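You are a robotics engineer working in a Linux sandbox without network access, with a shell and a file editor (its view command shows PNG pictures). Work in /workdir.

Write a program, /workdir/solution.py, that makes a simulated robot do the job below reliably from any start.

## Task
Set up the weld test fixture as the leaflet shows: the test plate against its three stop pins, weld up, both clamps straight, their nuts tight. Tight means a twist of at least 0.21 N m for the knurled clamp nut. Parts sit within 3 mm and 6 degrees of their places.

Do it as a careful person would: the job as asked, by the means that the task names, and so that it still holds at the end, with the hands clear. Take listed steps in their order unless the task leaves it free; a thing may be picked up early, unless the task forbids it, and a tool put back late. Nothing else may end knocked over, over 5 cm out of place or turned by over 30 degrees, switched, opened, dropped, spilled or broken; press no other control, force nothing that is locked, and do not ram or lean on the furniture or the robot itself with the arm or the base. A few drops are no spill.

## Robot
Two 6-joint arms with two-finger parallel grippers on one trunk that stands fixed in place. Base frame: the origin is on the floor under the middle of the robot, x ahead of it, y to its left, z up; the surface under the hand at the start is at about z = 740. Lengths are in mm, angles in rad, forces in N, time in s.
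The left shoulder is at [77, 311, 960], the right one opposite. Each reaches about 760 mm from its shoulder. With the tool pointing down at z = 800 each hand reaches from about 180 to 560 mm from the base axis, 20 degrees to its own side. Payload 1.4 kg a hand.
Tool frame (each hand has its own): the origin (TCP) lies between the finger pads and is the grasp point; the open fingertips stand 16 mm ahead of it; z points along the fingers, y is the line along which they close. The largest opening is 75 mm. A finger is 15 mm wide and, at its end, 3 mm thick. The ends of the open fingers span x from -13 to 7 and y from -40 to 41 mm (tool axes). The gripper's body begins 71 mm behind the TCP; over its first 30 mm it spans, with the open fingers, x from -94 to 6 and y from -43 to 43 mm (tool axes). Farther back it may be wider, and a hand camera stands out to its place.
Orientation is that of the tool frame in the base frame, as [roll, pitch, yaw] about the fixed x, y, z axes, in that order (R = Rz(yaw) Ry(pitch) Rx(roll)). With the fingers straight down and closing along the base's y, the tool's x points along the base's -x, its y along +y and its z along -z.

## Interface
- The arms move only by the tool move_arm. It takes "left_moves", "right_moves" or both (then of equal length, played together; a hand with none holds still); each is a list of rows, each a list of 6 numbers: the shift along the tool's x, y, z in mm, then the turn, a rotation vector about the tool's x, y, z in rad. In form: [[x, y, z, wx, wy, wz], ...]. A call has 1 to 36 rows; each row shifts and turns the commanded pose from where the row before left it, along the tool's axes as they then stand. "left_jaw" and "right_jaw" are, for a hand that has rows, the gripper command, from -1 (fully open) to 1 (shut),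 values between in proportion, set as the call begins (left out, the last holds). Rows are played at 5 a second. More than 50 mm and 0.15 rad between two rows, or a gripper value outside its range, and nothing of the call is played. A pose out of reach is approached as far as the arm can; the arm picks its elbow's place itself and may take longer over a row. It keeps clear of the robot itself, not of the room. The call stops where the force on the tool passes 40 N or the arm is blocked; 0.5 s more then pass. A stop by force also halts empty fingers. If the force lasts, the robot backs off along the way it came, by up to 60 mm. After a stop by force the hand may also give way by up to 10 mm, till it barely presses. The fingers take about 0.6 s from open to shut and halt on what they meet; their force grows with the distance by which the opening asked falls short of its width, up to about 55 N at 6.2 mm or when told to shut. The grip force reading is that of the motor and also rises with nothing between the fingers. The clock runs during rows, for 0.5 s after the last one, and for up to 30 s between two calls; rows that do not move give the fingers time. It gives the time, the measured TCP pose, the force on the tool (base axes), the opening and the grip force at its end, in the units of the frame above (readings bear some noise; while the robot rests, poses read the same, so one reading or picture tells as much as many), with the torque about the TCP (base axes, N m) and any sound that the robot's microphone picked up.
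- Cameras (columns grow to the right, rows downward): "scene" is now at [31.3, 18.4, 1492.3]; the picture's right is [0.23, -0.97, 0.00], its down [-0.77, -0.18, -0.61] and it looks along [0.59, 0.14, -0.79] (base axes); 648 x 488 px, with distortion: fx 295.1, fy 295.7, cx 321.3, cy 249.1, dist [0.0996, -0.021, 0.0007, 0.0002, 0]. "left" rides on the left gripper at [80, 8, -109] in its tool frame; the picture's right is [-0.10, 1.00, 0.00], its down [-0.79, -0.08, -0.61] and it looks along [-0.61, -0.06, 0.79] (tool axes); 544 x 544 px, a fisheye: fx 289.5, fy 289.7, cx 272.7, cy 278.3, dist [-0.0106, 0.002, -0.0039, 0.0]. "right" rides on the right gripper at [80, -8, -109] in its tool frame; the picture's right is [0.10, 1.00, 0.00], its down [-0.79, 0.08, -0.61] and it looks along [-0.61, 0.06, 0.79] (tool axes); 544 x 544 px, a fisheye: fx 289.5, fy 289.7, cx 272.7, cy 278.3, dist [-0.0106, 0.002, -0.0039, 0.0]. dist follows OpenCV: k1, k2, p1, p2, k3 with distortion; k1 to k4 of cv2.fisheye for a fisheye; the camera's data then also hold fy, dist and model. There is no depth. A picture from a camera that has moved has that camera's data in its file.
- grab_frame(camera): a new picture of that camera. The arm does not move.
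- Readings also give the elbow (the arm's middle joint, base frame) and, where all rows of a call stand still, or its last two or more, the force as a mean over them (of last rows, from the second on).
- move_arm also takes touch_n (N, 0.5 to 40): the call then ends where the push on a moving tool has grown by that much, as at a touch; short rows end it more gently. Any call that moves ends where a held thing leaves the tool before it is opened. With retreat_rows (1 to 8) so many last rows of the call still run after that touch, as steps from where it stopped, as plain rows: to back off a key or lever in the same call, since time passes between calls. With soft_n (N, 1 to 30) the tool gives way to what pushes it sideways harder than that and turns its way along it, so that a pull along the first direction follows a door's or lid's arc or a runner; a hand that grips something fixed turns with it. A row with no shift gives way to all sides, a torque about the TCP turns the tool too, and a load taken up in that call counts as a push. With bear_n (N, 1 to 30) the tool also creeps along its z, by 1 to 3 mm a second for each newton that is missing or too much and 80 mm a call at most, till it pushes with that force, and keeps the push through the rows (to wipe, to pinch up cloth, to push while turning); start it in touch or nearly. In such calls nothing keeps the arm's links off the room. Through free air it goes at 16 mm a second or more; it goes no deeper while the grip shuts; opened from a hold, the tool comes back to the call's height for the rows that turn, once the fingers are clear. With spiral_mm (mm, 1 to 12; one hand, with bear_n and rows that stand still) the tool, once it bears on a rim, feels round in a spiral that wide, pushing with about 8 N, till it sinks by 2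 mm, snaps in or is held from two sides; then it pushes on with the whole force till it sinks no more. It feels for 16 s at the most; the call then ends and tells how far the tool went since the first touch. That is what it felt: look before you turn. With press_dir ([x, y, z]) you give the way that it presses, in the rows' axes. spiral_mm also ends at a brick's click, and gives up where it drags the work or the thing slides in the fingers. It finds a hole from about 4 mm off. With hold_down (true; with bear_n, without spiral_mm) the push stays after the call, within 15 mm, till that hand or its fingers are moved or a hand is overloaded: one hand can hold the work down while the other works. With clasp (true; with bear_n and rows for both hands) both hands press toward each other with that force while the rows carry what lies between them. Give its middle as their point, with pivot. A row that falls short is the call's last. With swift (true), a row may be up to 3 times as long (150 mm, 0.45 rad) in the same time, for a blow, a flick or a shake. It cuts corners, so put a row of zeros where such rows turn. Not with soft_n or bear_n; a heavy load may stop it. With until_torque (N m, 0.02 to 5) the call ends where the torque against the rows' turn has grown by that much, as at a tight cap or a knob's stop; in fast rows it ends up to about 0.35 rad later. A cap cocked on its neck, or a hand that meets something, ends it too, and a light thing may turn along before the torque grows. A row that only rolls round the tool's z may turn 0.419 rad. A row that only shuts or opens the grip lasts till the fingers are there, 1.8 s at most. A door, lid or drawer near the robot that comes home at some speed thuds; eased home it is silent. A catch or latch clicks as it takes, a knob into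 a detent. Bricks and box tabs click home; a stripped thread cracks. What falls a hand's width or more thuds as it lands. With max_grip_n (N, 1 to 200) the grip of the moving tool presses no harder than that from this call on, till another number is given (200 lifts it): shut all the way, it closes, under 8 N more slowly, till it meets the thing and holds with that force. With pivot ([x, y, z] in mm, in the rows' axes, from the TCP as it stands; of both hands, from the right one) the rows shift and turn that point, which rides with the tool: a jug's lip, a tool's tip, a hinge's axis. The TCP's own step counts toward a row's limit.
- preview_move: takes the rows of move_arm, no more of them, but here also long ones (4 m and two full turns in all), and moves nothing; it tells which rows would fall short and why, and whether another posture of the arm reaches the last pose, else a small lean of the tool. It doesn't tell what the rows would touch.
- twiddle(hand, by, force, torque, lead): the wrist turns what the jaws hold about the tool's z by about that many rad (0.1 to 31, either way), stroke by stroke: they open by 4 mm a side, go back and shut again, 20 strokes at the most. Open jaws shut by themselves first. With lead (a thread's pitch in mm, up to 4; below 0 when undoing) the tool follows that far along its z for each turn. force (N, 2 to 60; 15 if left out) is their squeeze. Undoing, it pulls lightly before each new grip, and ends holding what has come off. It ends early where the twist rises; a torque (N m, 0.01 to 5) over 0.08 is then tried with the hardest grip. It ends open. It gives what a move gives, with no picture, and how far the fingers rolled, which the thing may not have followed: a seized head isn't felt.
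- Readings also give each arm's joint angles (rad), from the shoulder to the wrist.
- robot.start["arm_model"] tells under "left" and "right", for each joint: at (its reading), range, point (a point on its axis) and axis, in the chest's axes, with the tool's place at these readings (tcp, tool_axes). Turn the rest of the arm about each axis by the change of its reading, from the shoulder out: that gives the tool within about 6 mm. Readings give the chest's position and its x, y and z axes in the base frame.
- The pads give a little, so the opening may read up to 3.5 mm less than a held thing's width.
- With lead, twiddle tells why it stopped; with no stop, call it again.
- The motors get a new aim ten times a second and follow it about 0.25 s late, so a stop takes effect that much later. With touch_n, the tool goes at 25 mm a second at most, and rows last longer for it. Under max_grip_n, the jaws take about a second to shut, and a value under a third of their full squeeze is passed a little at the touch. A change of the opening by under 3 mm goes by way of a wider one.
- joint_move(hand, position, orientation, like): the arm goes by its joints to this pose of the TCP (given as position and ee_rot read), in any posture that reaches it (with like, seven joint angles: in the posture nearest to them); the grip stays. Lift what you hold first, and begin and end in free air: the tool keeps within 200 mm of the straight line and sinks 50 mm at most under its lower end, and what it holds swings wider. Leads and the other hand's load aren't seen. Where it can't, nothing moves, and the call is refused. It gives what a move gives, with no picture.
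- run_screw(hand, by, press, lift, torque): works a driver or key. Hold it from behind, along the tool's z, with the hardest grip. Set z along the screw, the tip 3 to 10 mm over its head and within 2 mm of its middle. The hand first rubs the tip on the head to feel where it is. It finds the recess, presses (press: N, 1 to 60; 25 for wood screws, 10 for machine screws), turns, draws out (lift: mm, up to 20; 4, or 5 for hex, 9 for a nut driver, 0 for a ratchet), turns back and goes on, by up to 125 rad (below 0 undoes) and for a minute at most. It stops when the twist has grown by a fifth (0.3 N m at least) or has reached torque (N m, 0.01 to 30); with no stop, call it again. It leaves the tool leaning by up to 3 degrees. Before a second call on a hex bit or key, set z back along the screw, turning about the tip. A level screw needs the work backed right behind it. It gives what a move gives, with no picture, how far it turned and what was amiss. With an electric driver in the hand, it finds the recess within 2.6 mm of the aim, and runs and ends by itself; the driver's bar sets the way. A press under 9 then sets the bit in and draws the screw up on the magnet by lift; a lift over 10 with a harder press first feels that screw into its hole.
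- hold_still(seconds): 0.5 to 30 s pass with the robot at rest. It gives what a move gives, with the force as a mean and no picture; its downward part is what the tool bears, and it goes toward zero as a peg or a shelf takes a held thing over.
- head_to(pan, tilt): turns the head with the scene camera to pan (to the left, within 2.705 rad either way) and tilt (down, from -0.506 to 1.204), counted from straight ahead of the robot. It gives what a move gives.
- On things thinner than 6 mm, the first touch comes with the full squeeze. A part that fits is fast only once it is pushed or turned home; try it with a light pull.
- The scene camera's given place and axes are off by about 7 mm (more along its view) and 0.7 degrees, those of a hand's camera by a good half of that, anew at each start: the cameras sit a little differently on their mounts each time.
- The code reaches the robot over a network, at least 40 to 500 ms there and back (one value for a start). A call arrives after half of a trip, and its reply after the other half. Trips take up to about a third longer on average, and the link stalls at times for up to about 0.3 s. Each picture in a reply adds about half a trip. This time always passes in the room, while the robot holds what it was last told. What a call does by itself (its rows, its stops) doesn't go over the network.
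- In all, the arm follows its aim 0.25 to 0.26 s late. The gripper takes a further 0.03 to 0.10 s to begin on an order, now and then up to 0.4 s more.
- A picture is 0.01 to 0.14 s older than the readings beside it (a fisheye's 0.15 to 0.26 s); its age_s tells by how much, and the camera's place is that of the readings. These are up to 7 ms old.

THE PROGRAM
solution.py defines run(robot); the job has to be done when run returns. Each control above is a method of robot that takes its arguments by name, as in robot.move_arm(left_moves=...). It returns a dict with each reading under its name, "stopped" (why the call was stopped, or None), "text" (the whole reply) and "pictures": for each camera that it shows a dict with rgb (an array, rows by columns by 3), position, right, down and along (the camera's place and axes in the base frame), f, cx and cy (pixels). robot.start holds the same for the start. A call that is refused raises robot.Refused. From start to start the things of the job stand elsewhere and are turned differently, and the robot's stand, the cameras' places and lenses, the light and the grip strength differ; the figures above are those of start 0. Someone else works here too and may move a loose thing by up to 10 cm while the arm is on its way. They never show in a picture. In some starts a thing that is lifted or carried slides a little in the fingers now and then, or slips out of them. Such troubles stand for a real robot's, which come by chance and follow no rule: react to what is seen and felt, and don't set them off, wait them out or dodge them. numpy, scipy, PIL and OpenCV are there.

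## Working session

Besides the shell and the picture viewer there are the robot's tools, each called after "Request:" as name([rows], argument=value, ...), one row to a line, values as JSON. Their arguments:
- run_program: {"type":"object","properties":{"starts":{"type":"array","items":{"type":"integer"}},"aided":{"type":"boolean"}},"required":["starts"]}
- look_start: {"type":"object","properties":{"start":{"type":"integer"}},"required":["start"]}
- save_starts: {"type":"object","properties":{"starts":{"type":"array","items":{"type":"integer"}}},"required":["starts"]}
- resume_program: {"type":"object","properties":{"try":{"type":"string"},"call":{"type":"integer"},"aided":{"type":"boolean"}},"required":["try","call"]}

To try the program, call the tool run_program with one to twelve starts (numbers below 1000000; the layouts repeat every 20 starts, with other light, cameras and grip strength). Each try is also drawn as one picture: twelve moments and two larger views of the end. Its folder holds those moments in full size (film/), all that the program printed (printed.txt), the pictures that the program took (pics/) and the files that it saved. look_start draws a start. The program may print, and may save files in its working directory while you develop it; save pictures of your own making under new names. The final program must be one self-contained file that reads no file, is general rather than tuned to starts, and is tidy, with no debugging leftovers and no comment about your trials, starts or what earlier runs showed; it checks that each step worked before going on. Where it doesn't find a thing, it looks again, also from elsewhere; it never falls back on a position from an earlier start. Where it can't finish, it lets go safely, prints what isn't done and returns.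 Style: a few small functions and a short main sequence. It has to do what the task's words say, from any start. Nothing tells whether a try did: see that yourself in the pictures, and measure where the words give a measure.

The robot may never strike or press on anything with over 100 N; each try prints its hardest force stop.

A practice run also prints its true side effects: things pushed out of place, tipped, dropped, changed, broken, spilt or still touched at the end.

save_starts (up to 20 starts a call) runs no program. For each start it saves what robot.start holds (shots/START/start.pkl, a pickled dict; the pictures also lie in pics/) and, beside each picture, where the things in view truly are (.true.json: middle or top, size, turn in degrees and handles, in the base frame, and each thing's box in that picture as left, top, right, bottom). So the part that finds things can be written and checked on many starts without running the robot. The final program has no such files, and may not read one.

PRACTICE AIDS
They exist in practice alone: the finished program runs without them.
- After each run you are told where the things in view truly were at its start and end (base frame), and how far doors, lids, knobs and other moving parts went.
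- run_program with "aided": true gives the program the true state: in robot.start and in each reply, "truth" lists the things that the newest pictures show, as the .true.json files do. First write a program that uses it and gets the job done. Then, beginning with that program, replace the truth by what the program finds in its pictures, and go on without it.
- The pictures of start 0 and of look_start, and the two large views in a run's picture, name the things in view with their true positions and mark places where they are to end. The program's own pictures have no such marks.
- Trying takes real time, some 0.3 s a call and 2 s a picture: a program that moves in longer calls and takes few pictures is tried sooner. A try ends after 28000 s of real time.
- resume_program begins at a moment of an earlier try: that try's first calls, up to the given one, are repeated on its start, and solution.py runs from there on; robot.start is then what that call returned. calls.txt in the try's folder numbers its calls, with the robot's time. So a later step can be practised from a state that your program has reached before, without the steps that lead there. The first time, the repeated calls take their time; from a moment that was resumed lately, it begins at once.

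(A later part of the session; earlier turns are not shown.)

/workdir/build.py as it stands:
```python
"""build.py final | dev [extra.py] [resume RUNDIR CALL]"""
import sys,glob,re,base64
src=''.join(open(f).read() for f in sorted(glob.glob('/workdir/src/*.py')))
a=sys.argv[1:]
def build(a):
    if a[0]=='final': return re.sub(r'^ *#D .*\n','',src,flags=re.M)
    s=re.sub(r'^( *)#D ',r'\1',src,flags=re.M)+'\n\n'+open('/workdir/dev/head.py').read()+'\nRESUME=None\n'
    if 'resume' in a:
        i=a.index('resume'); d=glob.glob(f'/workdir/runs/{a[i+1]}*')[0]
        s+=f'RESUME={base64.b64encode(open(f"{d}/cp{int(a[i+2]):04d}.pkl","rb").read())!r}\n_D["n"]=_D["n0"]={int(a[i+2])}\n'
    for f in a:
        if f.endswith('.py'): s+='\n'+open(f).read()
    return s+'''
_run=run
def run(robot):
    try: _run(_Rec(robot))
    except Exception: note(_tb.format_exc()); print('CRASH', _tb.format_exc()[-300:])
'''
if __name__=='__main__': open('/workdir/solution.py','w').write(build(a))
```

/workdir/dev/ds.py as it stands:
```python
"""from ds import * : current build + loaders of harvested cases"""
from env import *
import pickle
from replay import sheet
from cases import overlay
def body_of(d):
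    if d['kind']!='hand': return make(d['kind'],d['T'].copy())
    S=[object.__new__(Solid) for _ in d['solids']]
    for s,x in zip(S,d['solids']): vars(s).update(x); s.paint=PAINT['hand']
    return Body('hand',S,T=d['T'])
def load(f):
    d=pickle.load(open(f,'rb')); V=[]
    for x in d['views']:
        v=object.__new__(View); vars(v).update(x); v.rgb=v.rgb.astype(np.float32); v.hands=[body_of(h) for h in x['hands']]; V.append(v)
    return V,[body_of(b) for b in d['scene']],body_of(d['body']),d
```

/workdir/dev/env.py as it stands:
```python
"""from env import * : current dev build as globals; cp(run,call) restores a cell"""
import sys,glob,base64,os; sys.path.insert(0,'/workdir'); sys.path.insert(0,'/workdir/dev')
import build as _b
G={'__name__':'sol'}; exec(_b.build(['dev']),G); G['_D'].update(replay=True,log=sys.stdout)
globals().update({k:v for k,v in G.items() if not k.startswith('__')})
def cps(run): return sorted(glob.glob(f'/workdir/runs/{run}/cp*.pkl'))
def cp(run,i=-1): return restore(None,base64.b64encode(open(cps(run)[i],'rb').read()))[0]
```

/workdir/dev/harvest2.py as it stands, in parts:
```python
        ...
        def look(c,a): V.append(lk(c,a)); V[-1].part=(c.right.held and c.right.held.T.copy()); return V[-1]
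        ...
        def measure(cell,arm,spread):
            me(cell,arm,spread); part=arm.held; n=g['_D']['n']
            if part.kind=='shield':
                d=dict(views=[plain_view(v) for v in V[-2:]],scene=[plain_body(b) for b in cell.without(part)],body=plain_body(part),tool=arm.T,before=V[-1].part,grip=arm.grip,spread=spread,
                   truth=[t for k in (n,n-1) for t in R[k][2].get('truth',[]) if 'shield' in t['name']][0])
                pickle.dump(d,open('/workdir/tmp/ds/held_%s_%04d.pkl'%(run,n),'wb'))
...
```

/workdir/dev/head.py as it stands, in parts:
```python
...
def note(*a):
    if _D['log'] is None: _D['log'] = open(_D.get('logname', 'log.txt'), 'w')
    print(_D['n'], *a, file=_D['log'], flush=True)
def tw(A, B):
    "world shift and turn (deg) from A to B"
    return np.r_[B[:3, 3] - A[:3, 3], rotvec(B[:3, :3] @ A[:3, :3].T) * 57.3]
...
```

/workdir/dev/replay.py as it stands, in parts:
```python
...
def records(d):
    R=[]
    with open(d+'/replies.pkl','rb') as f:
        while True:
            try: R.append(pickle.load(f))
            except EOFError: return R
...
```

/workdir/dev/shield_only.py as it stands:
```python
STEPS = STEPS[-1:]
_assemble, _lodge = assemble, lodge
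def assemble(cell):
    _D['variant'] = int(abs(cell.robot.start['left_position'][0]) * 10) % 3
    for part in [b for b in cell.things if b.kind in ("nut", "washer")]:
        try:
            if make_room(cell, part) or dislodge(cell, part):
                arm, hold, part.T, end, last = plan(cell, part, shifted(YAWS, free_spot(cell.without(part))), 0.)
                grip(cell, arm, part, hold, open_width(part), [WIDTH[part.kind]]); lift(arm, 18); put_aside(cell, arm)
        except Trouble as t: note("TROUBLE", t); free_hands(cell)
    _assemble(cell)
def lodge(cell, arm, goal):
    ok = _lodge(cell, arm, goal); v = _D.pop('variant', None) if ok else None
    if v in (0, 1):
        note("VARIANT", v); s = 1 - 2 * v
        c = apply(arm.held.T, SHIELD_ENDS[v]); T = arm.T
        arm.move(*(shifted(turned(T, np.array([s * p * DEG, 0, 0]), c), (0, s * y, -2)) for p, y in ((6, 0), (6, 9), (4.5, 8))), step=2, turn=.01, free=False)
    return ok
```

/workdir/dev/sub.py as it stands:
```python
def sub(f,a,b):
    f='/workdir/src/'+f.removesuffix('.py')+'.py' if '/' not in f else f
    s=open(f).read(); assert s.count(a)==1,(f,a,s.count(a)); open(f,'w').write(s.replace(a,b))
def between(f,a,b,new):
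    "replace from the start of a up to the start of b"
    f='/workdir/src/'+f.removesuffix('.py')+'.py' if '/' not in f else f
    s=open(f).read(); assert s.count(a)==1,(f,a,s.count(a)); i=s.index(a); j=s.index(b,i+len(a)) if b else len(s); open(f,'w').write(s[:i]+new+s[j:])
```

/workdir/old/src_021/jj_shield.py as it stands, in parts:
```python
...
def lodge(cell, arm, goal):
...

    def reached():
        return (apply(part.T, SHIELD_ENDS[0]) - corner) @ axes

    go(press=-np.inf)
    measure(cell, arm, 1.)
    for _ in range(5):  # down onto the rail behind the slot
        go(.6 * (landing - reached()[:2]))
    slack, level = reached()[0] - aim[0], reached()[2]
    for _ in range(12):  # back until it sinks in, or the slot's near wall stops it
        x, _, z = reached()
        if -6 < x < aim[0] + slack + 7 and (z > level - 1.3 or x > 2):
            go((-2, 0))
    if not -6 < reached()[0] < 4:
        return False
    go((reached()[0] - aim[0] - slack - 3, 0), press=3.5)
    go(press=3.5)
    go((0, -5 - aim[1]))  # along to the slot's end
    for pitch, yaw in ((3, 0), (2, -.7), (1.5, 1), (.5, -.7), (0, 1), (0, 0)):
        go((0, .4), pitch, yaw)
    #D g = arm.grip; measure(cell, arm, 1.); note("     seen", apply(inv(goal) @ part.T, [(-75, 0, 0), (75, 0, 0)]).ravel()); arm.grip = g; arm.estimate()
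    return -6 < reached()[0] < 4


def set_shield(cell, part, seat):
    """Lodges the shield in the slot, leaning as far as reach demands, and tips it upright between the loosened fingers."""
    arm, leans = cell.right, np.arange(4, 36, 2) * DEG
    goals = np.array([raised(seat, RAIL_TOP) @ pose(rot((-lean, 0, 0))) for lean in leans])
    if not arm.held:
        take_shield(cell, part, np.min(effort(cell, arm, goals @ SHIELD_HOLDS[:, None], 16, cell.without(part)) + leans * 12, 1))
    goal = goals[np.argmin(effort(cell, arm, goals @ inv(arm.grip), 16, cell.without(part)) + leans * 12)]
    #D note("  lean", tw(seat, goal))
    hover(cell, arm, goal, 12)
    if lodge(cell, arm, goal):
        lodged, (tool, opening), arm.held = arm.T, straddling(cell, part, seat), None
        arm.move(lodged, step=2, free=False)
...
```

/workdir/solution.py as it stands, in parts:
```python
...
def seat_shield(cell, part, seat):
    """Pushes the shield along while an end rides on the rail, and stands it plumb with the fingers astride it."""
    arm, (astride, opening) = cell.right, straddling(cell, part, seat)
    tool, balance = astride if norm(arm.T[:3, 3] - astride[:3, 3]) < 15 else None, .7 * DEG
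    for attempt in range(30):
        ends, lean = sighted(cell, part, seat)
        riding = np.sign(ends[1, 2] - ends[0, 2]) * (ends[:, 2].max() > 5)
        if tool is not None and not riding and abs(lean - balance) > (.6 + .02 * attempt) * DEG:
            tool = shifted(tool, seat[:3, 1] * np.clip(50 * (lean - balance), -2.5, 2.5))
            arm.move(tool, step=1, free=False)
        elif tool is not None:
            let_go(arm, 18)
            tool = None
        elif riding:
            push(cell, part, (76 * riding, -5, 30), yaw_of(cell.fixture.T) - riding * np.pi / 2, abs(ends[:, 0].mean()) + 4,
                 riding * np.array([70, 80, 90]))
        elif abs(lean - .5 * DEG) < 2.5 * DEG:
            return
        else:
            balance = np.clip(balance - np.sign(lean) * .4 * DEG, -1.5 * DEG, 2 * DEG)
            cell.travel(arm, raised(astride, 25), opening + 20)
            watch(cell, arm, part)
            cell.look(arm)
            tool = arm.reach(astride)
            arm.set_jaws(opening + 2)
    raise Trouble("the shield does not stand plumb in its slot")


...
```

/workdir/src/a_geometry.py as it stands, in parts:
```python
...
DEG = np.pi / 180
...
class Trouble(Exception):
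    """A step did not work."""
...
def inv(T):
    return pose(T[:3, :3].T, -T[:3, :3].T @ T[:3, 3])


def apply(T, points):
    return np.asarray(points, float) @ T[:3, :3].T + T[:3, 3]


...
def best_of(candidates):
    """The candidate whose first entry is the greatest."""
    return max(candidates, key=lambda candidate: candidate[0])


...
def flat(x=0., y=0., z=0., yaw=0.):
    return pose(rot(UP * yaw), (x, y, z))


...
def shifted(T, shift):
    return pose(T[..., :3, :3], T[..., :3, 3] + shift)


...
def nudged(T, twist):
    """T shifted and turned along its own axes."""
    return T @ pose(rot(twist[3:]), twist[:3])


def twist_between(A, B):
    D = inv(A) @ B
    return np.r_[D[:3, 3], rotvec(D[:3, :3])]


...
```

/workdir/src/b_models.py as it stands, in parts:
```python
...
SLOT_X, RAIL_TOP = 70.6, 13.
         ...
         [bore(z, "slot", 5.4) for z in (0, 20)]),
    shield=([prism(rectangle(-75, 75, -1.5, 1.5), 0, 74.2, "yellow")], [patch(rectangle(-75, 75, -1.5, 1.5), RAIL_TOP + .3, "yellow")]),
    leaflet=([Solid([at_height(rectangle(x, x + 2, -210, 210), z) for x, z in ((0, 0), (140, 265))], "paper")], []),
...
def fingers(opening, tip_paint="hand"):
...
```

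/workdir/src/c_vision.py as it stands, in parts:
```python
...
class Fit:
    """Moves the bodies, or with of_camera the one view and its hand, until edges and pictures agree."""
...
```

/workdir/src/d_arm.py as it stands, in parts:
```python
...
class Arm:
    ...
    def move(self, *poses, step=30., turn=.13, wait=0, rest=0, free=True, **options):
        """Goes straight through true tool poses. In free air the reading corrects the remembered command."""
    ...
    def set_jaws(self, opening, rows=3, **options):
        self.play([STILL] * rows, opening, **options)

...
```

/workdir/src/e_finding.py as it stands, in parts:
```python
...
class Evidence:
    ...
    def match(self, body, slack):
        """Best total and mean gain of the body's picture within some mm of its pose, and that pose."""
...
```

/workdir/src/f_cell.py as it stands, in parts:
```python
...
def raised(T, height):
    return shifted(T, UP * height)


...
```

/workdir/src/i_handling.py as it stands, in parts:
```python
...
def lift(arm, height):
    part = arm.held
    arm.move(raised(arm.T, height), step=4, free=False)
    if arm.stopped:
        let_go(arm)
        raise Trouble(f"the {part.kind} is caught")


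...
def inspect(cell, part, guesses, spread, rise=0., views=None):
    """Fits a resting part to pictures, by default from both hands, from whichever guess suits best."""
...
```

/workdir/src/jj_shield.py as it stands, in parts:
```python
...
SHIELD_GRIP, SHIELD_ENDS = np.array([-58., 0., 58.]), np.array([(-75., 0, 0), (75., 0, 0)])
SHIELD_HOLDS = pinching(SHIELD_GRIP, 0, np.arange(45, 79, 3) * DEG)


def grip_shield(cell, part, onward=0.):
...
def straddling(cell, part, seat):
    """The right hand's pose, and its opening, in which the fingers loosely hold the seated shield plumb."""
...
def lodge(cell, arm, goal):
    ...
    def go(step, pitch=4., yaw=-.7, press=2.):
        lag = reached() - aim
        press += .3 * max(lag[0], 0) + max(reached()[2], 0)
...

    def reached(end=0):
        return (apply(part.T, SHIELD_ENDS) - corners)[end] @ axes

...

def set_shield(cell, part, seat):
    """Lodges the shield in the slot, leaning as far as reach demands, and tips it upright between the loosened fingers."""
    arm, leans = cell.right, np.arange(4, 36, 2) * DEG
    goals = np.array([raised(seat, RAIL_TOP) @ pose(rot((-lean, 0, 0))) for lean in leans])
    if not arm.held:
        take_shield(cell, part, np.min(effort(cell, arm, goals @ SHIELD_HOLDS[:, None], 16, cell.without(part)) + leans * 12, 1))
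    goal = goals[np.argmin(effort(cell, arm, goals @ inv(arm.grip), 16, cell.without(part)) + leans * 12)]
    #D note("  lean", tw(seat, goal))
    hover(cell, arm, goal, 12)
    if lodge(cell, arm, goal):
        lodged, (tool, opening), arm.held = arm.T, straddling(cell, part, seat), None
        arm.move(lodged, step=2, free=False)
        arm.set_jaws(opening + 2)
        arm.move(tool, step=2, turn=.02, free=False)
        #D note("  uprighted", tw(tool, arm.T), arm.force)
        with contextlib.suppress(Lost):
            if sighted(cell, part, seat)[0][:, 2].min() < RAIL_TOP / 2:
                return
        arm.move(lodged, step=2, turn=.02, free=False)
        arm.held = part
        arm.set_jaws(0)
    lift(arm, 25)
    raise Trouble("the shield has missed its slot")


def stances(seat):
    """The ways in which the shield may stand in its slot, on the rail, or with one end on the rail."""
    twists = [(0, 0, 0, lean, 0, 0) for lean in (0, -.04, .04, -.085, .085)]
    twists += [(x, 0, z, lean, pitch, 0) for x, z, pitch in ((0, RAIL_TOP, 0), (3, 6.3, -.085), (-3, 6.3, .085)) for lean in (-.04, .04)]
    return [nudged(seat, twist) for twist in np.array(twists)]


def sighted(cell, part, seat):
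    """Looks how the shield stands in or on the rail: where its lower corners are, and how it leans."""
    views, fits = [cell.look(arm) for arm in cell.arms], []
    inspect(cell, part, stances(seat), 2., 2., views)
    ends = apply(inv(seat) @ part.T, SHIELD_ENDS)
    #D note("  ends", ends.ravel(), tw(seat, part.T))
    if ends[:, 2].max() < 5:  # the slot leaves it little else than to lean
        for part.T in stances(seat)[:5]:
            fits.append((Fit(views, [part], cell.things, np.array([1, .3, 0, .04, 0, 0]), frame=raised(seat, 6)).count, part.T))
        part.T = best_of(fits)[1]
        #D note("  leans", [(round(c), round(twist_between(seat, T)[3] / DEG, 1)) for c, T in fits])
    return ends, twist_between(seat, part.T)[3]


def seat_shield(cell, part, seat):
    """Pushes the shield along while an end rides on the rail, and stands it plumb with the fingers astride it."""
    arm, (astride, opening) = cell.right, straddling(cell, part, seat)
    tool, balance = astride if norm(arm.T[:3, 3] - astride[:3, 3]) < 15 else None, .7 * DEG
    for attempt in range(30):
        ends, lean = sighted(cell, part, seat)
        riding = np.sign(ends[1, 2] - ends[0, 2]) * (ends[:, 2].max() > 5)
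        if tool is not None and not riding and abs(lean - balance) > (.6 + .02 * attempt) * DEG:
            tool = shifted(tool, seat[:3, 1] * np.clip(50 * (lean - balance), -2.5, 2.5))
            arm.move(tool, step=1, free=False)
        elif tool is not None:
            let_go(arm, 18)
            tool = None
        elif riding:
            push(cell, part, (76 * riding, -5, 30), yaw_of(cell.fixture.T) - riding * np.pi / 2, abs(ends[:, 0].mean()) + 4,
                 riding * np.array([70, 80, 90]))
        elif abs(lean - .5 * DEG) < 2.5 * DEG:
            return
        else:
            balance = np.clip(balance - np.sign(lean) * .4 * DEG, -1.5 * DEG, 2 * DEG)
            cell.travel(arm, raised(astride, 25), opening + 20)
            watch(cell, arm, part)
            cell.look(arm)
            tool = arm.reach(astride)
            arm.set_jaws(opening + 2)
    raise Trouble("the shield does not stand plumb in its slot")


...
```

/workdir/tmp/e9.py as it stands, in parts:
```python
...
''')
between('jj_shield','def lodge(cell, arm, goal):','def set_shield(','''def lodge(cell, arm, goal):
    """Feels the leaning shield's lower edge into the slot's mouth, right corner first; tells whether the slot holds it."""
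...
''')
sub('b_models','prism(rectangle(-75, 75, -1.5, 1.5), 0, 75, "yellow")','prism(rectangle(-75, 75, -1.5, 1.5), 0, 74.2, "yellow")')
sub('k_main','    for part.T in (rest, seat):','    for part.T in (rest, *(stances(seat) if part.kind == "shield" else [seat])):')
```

View /workdir/tmp/a.png

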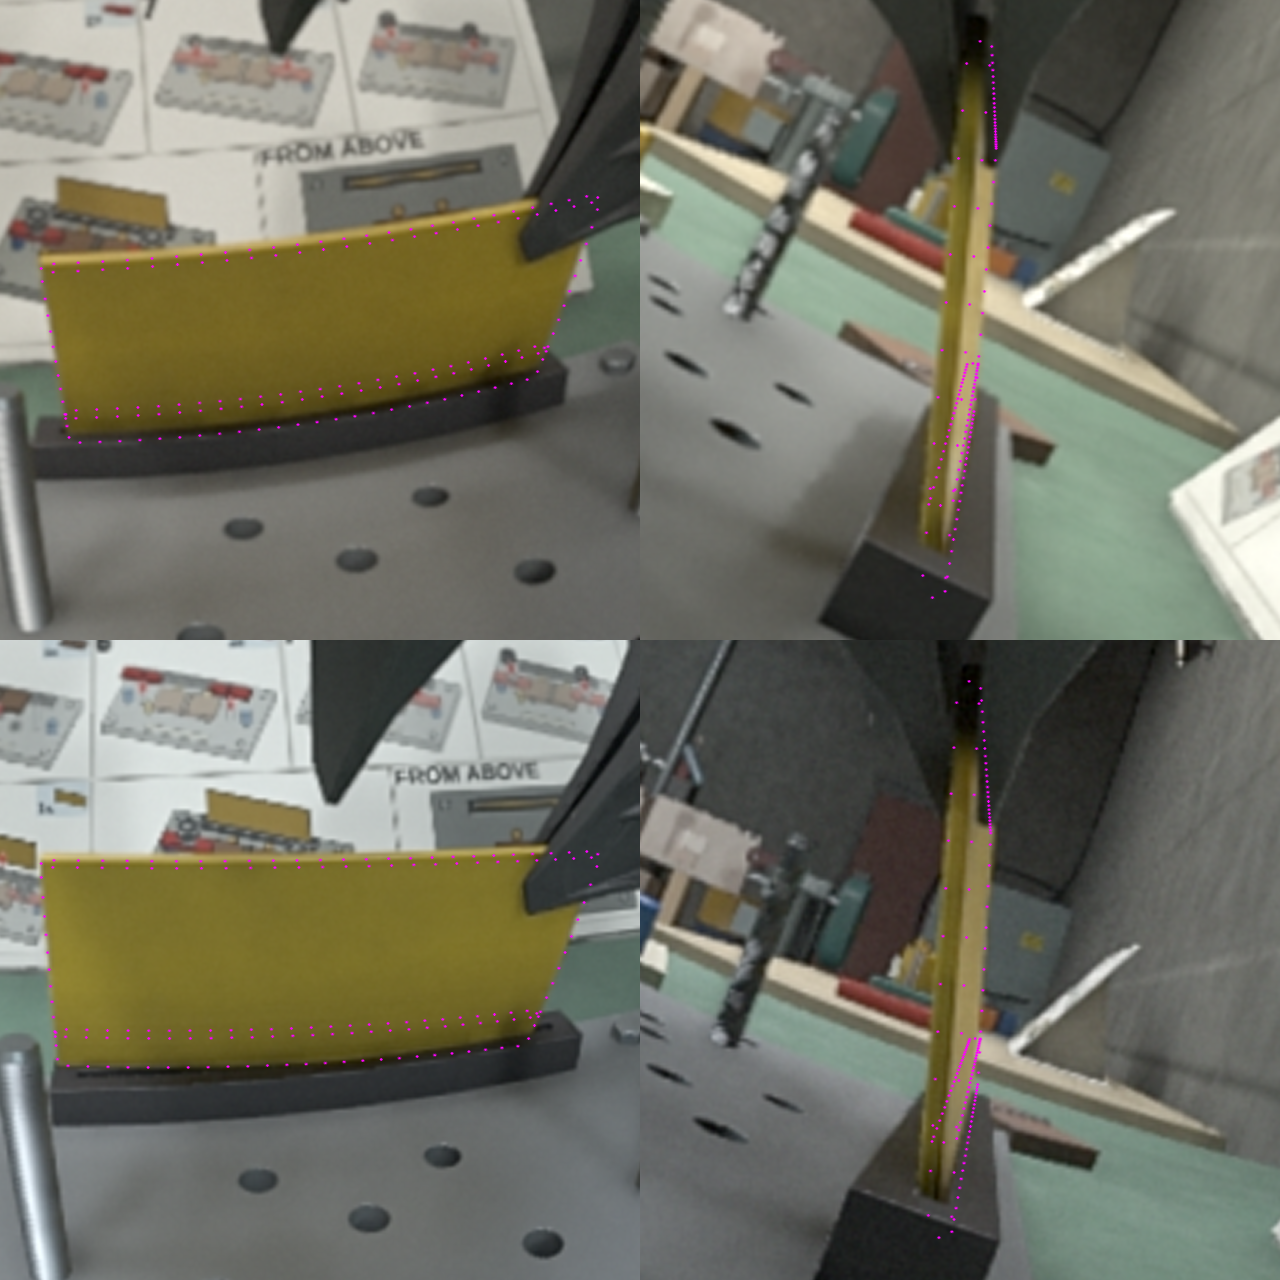

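```bash
cd /workdir && python3 - <<'EOF'
import sys; sys.path.insert(0,'dev')
from sub import *
sub('b_models','0, 74.2, "yellow")','0, 75, "yellow")')
EOF
cat > tmp/s5.py <<'EOF'
import sys; sys.path.insert(0,'dev')
from ds import *
import types
G['note']=lambda *a:None
for s in sys.argv[1:]:
    grip=None
    for f in sorted(glob.glob(f'tmp/ds/held_022_start{s}_*')):
        V,S,b,d=load(f); fx=next(x for x in S if x.kind=='fixture')
        b.T=d['before'] if grip is None else d['tool']@grip
        arm=types.SimpleNamespace(other=0,held=b,T=d['tool'],estimate=lambda:None)
        cell=types.SimpleNamespace(look=lambda a:V[0 if a==0 else 1],things=S)
        try: measure(cell,arm,d['spread']); grip=arm.grip; b.T=d['tool']@grip
        except Exception as x: print(x); continue
        seat=fx.T@flat(SLOT_X,0,RAIL_TOP,np.pi/2); e=apply(inv(b.T)@seat,SHIELD_ENDS)-SHIELD_ENDS; t=d['truth']
        print(f[-11:-4],'IN ' if t['foot_top_z'][0]<=773 else 'on ' if t['foot_top_z'][0]<=775 else 'air',*('%.1f'%x for x in e.ravel()[[0,1,2,4,5]]),'| err',*('%.1f'%x for x in b.middle-t['centre']),flush=True)
EOF
export OMP_NUM_THREADS=1 OPENBLAS_NUM_THREADS=1; (python3 tmp/s5.py 93 82 88 90 98 61 > tmp/o1.txt & python3 tmp/s5.py 92 60 39 49 35 97 > tmp/o2.txt; wait); paste -d' ' <(cat tmp/o1.txt | grep -v air) <(grep -v air tmp/o2.txt)
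```

```text
93_0078 IN  -2.8 -0.4 1.4 6.1 -5.2 | err 12.0 -0.8 0.2 92_0106 IN  -5.2 0.4 4.2 3.5 -5.0 | err -5.7 18.4 -0.7
93_0107 IN  -6.5 -0.6 2.3 5.3 -6.5 | err 12.2 -0.6 -0.3 92_0119 IN  0.3 0.3 8.0 -0.0 6.7 | err -5.7 18.9 -1.7
93_0120 IN  1.1 0.4 6.5 0.4 5.4 | err 13.8 -1.2 -2.7 92_0130 on  -3.9 -0.1 0.2 5.2 -7.0 | err -6.6 18.4 -0.2
93_0139 IN  -6.6 1.5 5.9 6.4 -2.7 | err 14.6 -0.3 -2.6 92_0154 IN  -7.5 0.1 1.9 3.0 -8.2 | err -5.9 18.3 0.4
93_0144 IN  -6.9 1.4 6.3 5.9 -2.1 | err 14.1 -0.9 -2.3 92_0159 IN  -7.1 0.2 5.0 3.0 -4.5 | err -5.6 18.3 -0.0
93_0149 IN  -7.4 0.7 5.3 3.2 -5.2 | err 11.8 -0.9 -1.3 92_0164 IN  -7.1 0.2 5.6 2.5 -3.7 | err -6.2 18.4 0.1
93_0154 IN  -7.0 0.4 5.2 3.3 -4.6 | err 11.2 -1.2 -0.8 92_0169 IN  -6.9 0.1 5.6 2.3 -3.4 | err -6.1 18.3 -0.3
93_0159 IN  -7.1 0.6 5.1 2.8 -4.7 | err 11.5 -1.0 -0.9 92_0174 IN  -6.8 0.1 5.5 2.6 -3.4 | err -5.3 18.2 -0.3
93_0164 IN  -7.2 0.6 4.8 3.2 -3.4 | err 11.4 -1.6 -1.6 92_0179 IN  -6.7 0.1 5.2 2.6 -3.6 | err -6.0 18.1 -0.2
93_0169 IN  -7.3 1.0 4.9 4.1 -3.5 | err 12.4 -1.6 -1.6 92_0184 IN  -5.3 0.4 3.0 4.9 -5.0 | err -5.6 18.8 -0.3
93_0174 IN  -7.2 1.0 4.6 4.7 -3.3 | err 12.4 -1.6 -1.5 60_0086 on  -8.1 7.2 3.5 14.2 -5.1 | err -0.4 -18.3 -0.3
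93_0178 IN  -7.0 0.8 4.0 5.2 -4.2 | err 11.7 -0.9 -1.0 60_0091 on  -7.9 6.8 3.3 14.3 -5.5 | err -1.4 -18.6 -0.3
93_0183 IN  -5.6 -22.8 3.2 -15.3 -6.7 | err 11.0 -1.6 -0.5 60_0096 on  -7.6 5.8 2.5 12.6 -6.1 | err -1.1 -17.8 0.4
82_0081 on  -5.7 0.8 1.4 5.7 -6.8 | err 3.1 -2.4 -0.9 60_0101 on  -7.3 4.3 1.5 11.0 -7.2 | err -1.0 -18.2 0.4
82_0105 IN  -5.9 -0.6 2.5 4.2 -6.1 | err 1.9 -2.2 -0.6 60_0106 on  -7.2 3.0 0.6 10.0 -8.3 | err -1.6 -18.3 0.6
82_0118 IN  1.4 -0.4 5.1 -0.3 2.2 | err 2.2 -2.0 -0.5 60_0111 IN  -5.9 -0.8 0.1 6.9 -8.1 | err -2.6 -18.2 0.7
88_0080 on  -4.6 -0.3 -0.5 5.2 -8.4 | err -14.3 7.1 -0.0 60_0124 IN  -0.8 0.4 1.4 -0.1 -2.1 | err -1.1 -17.9 0.3
88_0104 IN  -8.3 -0.1 3.2 3.2 -6.5 | err -13.8 7.6 0.1 39_0109 IN  -6.8 -0.8 0.5 5.7 -8.3 | err 16.0 2.8 1.0
88_0117 IN  0.7 -0.1 6.1 -0.4 6.3 | err -13.6 8.0 -0.4 39_0122 IN  -1.0 -0.6 2.7 -2.2 0.9 | err 16.8 3.9 0.4
90_0119 IN  -5.2 -0.9 2.6 3.0 -6.3 | err -8.6 -8.5 -0.1 49_0099 on  -8.7 -0.1 0.7 5.0 -8.3 | err 9.3 6.2 0.4
90_0132 IN  0.6 0.1 9.9 -0.7 7.5 | err -6.9 -8.6 -2.8 49_0112 IN  1.2 -0.1 2.7 -0.2 1.1 | err 8.9 6.4 0.4
98_0152 IN  -11.1 -0.7 2.0 2.9 -7.5 | err 14.6 3.4 0.5 35_0098 IN  -6.4 0.4 3.9 4.7 -5.3 | err 7.0 -6.0 -2.5
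98_0165 IN  0.3 -0.0 4.8 0.0 4.0 | err 15.4 3.2 -0.1 35_0111 IN  0.9 -0.4 12.7 -0.6 12.8 | err 6.0 -5.1 -3.5
61_0093 on  -6.3 2.1 0.3 6.5 -10.6 | err 5.6 -1.7 0.3 97_0097 IN  -6.9 -0.9 3.3 2.7 -6.0 | err -1.9 -0.2 -0.1
61_0097 IN  -4.4 -0.5 2.6 5.2 -6.7 | err 5.4 -1.9 -0.5 97_0110 IN  0.8 -0.9 9.8 -0.6 10.1 | err -1.2 -0.5 -1.9
61_0109 IN  1.0 0.4 3.9 0.4 3.1 | err 6.0 -2.1 -0.7 
```

```bash
cd /workdir && python3 - <<'EOF'
import glob,re,numpy as np
for d in sorted(glob.glob('runs/02[012]_start*')):
    best={}
    L=open(d+'/log.txt').read().split('\n')
    ends={l.split()[0] for l in L if '  ends' in l}
    for l in L:
        m=re.match(r'(\d+)   refit shield ([\d.]+)/(\d+)',l)
        if m and m[1] in ends: best[m[1]]=max(best.get(m[1],0),float(m[2]))
    if best: v=list(best.values()); print(d[5:],len(v),'%.2f-%.2f'%(min(v),max(v)),end='; ')
EOF
grep -A3 VARIANT runs/022_start{39,35,88,90}/log.txt | grep -v look | cut -c1-150; grep -E "push shield|pushed|short" runs/022_start{88,90,98}/log.txt | cut -c1-150
```

```text
020_start60 6 0.83-0.90; 020_start61 9 0.72-0.85; 020_start63 9 0.70-0.81; 020_start64 7 0.55-0.64; 020_start65 8 0.53-0.69; 020_start66 4 0.67-0.71; 020_start67 7 0.54-0.65; 020_start69 8 0.72-0.81; 020_start76 4 0.77-0.80; 020_start78 5 0.76-0.82; 020_start79 8 0.67-0.76; 021_start87 11 0.73-0.82; 021_start88 8 0.67-0.78; 021_start90 6 0.49-0.55; 021_start91 6 0.76-0.83; 021_start92 15 0.76-0.86; 021_start93 31 0.73-0.92; 021_start94 12 0.73-0.80; 021_start95 5 0.77-0.81; 021_start97 14 0.68-0.81; 021_start98 17 0.68-0.81; 021_start99 5 0.84-0.93; 022_start35 11 0.75-0.84; 022_start39 4 0.88-0.93; 022_start49 4 0.78-0.85; 022_start60 9 0.52-0.97; 022_start61 7 0.78-0.86; 022_start82 14 0.76-0.84; 022_start88 9 0.77-0.86; 022_start90 25 0.48-0.70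; 022_start97 6 0.78-0.85; 022_start98 14 0.76-0.86; runs/022_start39/log.txt:122 VARIANT 0
runs/022_start39/log.txt-123   straddle 3.4265806379377617 [708  -5 825] h73 t77
runs/022_start39/log.txt-126   uprighted [ 1.5  0.4  1.5  0.2 -0.5 -0. ] [-12.   -3.7   2.4]
--
runs/022_start35/log.txt:111 VARIANT 1
runs/022_start35/log.txt-113   straddle 1.9047340036485019 [642 -63 825] h86 t77
runs/022_start35/log.txt-116   uprighted [-0.5 -0.3 -1.  -0.4  0.2 -0.1] [ 7.4  0.4 -1.1]
--
runs/022_start88/log.txt:117 VARIANT 1
runs/022_start88/log.txt-118   straddle 1.9487690002695193 [623 -50 825] h84 t71
runs/022_start88/log.txt-121   uprighted [ 0.5  0.3 -0.8 -0.1 -0.2 -0.4] [ 9.2  0.3 -0.8]
--
runs/022_start90/log.txt:132 VARIANT 1
runs/022_start90/log.txt-133   straddle 1.8716641495947612 [629 -67 825] h84 t71
runs/022_start90/log.txt-136   uprighted [ 0.4  0.2  0.2 -0.3 -0.1  0.1] [-7.5  0.7  0.1]
runs/022_start88/log.txt:133   push shield right 10.4 mm cost 5.0 [-6 -5 -6] h20 t54
runs/022_start88/log.txt:140   short 4.2
runs/022_start88/log.txt:141   short 4.1
runs/022_start88/log.txt:142   short 4.2
runs/022_start88/log.txt:143   short 4.1
runs/022_start88/log.txt:144   pushed [ 2.6  7.   0.9 -0.9 -0.3 -1.2] [-3.6 -4.2  1. ]
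runs/022_start88/log.txt:191   short 1.9
runs/022_start88/log.txt:192   short 1.7
runs/022_start88/log.txt:193   short 0.2
runs/022_start88/log.txt:193   pushed [26.7 13.  -1.2 -0.1  0.3  0.1] [-5.5 -1.2  1.1]
runs/022_start90/log.txt:158   push shield right 9.2 mm cost 3.9 [-6 -5 -6] h20 t51
runs/022_start90/log.txt:169   short 2.5
runs/022_start90/log.txt:170   short 2.4
runs/022_start90/log.txt:171   short 2.4
runs/022_start90/log.txt:172   short 2.5
runs/022_start90/log.txt:173   pushed [ 0.2  6.8 -1.1 -0.8  0.1 -0.7] [-3.3 -3.2  1.7]
runs/022_start90/log.txt:276   short 2.8
runs/022_start90/log.txt:277   short 1.5
runs/022_start90/log.txt:278   short 0.3
runs/022_start90/log.txt:278   pushed [28.3 16.2 -1.1 -0.2  0.3 -0. ] [-7.4 -0.6  1.8]
runs/022_start98/log.txt:181   push shield right 9.4 mm cost 4.6 [-6 -5 -6] h20 t54
runs/022_start98/log.txt:188   short 3.0
runs/022_start98/log.txt:189   short 2.9
runs/022_start98/log.txt:190   short 2.6
runs/022_start98/log.txt:191   short 2.7
runs/022_start98/log.txt:192   pushed [ 1.7  7.2  1.6 -0.7 -0.5 -0.9] [-3.8 -3.5  1. ]
runs/022_start98/log.txt:274   short 2.4
runs/022_start98/log.txt:275   short 1.0
runs/022_start98/log.txt:276   short 0.7
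runs/022_start98/log.txt:277   short -0.6
runs/022_start98/log.txt:277   pushed [23.3 -6.4 -1.   0.2  0.1 -0.1] [-3.4  0.4  0.8]
```

```bash
cd /workdir && cat > tmp/e10.py <<'EOF'
import sys; sys.path.insert(0,'dev')
from sub import *
between('jj_shield','    def reached(end=0):','def set_shield(','''    def reached():
        return (apply(part.T, SHIELD_ENDS[0]) - corners[0]) @ axes

    def seen():
        """How far the sheet is behind the slot at its right and its left end, and how far to the left of its place."""
        measure(cell, arm, 1.)
        slot = apply(inv(part.T), corners)
        #D note("     seen", slot[:, 1], "%.1f" % -slot[:, 0].mean(), "depth", slot[:, 2])
        return *slot[:, 1], -slot[:, 0].mean()

    go((0, 0), press=-np.inf)
    seen()
    for _ in range(5):  # down onto the rail behind the slot
        go(.6 * (landing - reached()[:2]))
    right, left, along = seen()
    while right > 1.6 and aim[0] > -20:  # back until the corner is in the slot
        go((-2.5, 0))
        right, left, along = seen()
    for _ in range(4):  # along to the slot's end, and rocking the other corner down
        if abs(right) > 2.2 or along < -2.5:
            break
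        go((-3 - aim[0], 0), press=3.5)
        go((0, 0), press=3.5)
        go((0, -pull - aim[1]))
        for pitch, yaw in ((3, 0), (2, -.7), (1.5, 1), (.5, -.7), (0, 1), (0, 0)):
            go((0, .4), pitch, yaw)
        right, left, along = seen()
        if abs(right) < 1.8 and abs(left) < 2.5 and -2.5 < along < .6:
            return True
        pull, skew = pull + max(along + 1, 0), skew + .4 * left
    return False


''')
between('jj_shield','    if lodge(cell, arm, goal):','def seat_shield(','''    if not (lodge(cell, arm, goal) and tip_up(cell, arm, seat)):
        lift(arm, goal[2, 3] + 25 - part.T[2, 3])
        raise Trouble("the shield has missed its slot")


''')
sub('jj_shield','''def set_shield(cell, part, seat):
    """Lodges the shield in the slot, leaning as far as reach demands, and tips it upright between the loosened fingers."""''','''def stances(seat):
    """The ways in which the shield may stand: in its slot, with one or both ends on the rail, or beside the rail."""
    twists = [(0, 0, 0, lean, 0, 0) for lean in SHIELD_LEANS]
    twists += [(x, 0, z, lean, pitch, 0) for x, z, pitch in ((0, RAIL_TOP, 0), (3, 6.3, -.085), (-3, 6.3, .085)) for lean in (-.04, .04)]
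    twists += [(0, 12 * side, 0, lean * side, 0, 0) for side in (1, -1) for lean in (.05, .17)]
    return [nudged(seat, twist) for twist in np.array(twists)]


def sighted(cell, part, seat):
    """Looks how the shield stands at the rail: where its lower corners are, and which of them are in the slot."""
    views, fits = [cell.look(arm) for arm in cell.arms], []
    inspect(cell, part, stances(seat), 2., 2., views)
    ends = apply(inv(seat) @ part.T, SHIELD_ENDS)
    inside = np.all(np.abs(ends[:, 1:]) < 6, 1)
    #D note("  ends", ends.ravel(), tw(seat, part.T))
    if inside.all():  # the slot leaves it little else than to lean
        for part.T in stances(seat)[:len(SHIELD_LEANS)]:
            fits.append((Fit(views, [part], cell.things, np.array([1, .3, 0, .04, 0, 0]), frame=raised(seat, 6)).count, part.T))
        part.T = best_of(fits)[1]
        #D note("  leans", ["%d/%.1f" % (c, twist_between(seat, T)[3] / DEG) for c, T in sorted(fits, key=lambda f: f[0])[::2]])
    return ends, inside


def tip_up(cell, arm, seat):
    """Tips the lodged shield upright between the loosened fingers; if it does not sink into the slot, grips it again."""
    part, lodged, foot, arm.held = arm.held, arm.T, arm.held.T[:3, 3], None
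    tool, opening = straddling(cell, part, seat)
    arm.move(lodged, step=2, free=False)
    arm.set_jaws(opening + 2)
    arm.move(tool, step=2, turn=.02, free=False)
    #D note("  uprighted", tw(tool, arm.T), arm.force)
    with contextlib.suppress(Lost):
        if sighted(cell, part, seat)[1].any():
            return True
        lodged = shifted(lodged, part.T[:3, 3] - foot)
    arm.move(lodged, step=2, turn=.02, free=False)
    arm.held = part
    arm.set_jaws(0)
    return False


def set_shield(cell, part, seat):
    """Lodges the shield in the slot, leaning as far as reach demands, and lets it sink in."""''')
between('jj_shield','        ends, lean = sighted(cell, part, seat)','''            tool = shifted(tool, seat[:3, 1]''','''        ends, inside = sighted(cell, part, seat)
        riding, lean = inside @ (1, -1), twist_between(seat, part.T)[3]
        if not inside.any():
            break
        if tool is not None and not riding and abs(lean - balance) > (.6 + .03 * attempt) * DEG:
''')
sub('jj_shield','''np.arange(45, 79, 3) * DEG)
''','''np.arange(45, 79, 3) * DEG)
SHIELD_LEANS = (0, -.04, .04, -.085, .085)
''')
EOF
python3 tmp/e10.py; python3 - <<'EOF'
import re,sys
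sys.path.insert(0,'/workdir/dev')
from replay import *
import numpy as np
# released states: measured lean before and after release against the truth
for d in sorted(glob.glob('/workdir/runs/022_*')):
    if d.endswith('60'): continue
    R=records(d); out=[]
    for l in open(d+'/log.txt'):
        m=re.match(r'(\d+) +leans (.*)',l)
        if m:
            n=int(m[1]); t=[t for k in (n,n-1) for t in R[k][2].get('truth',[]) if 'shield' in t['name']][0]
            op=next(R[k][2]['right_grip_width'] for k in range(n,0,-1) if 'right_grip_width' in R[k][2])
            lean=max(eval(m[2]),key=lambda x:x[0])[1]
            out.append(('*' if op>20 else '')+'%.1f(%d,%d)'%(lean,t['centre'][0]%50-36,t.get('tilt',0)))
    print(d[-2:],*out)
EOF
```

```text
35 -2.3(-1,2) -2.3(-1,2) 1.9(1,1) -1.0(1,1) 2.4(1,2) -0.2(1,2) -0.6(1,2) 2.9(1,2) -0.4(1,2) 0.3(1,2) *2.4(2,2)
39 2.2(2,2) 2.3(2,2) 0.4(1,1) *2.2(1,2)
49 -1.9(0,1) -1.7(0,1) 1.1(1,1) *1.0(1,1)
61 -3.3(-1,3) -3.1(-1,3) 0.3(0,0) *-7.9(-3,5) -1.3(0,1) 1.3(1,1) *1.3(1,1)
82 -3.8(-2,4) -3.7(-2,4) 0.9(1,0) *-5.4(-3,5) 1.8(1,1) -2.2(-1,2) 2.5(1,2) 2.4(1,2) -2.7(-1,2) 2.3(1,2) 2.2(1,2) 0.2(0,0) 0.5(0,0) *0.5(0,0)
88 -4.7(-3,5) 1.9(1,1) -1.5(-1,2) 2.0(1,1) 1.4(1,1) *2.4(1,1)
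90 -3.3(-2,6) -3.2(-2,6) 0.0(0,6) 1.1(1,6) 5.9(3,5) -3.7(-2,3) 2.8(2,2) -3.5(-2,3) 2.2(1,2) -2.4(-1,2) 2.4(1,2) -0.8(0,0) 2.6(2,3) -2.7(-1,2) 1.9(1,2) -1.8(-1,2) 2.9(2,3) -2.4(-1,2) 2.3(1,2) 1.7(1,2) 1.6(1,1) -2.8(-1,2) 0.1(0,0) *0.3(0,0)
92
93
97 -4.3(-1,2) -3.8(-1,2) 0.8(1,0) *-8.0(-3,5) 0.5(1,1) *1.5(1,1)
98 -4.7(-3,5) 2.1(1,2) -2.7(-1,2) 2.2(1,2) 1.7(1,1) *3.3(2,3) 0.9(1,2) *4.3(2,3) 2.6(1,2) -0.0(-1,1) *-0.3(-1,1)
```

```bash
cd /workdir && python3 - <<'EOF'
import sys; sys.path.insert(0,'dev')
from sub import *
sub('jj_shield','else None, .7 * DEG','else None, 1.1 * DEG')
sub('jj_shield','(.6 + .03 * attempt)','(.9 + .02 * attempt)')
sub('jj_shield','abs(lean - .5 * DEG) < 2.5 * DEG','abs(lean) < 2.7 * DEG')
sub('dev/shield_only.py'.replace('dev/','/workdir/dev/'),"* 10) % 3","* 10) % 2 * 2")
EOF
python3 build.py dev dev/shield_only.py && python3 -c "import ast;ast.parse(open('solution.py').read())"; python3 -m pyflakes solution.py 2>&1 | head
```

```text
python3.13: No module named pyflakes
```

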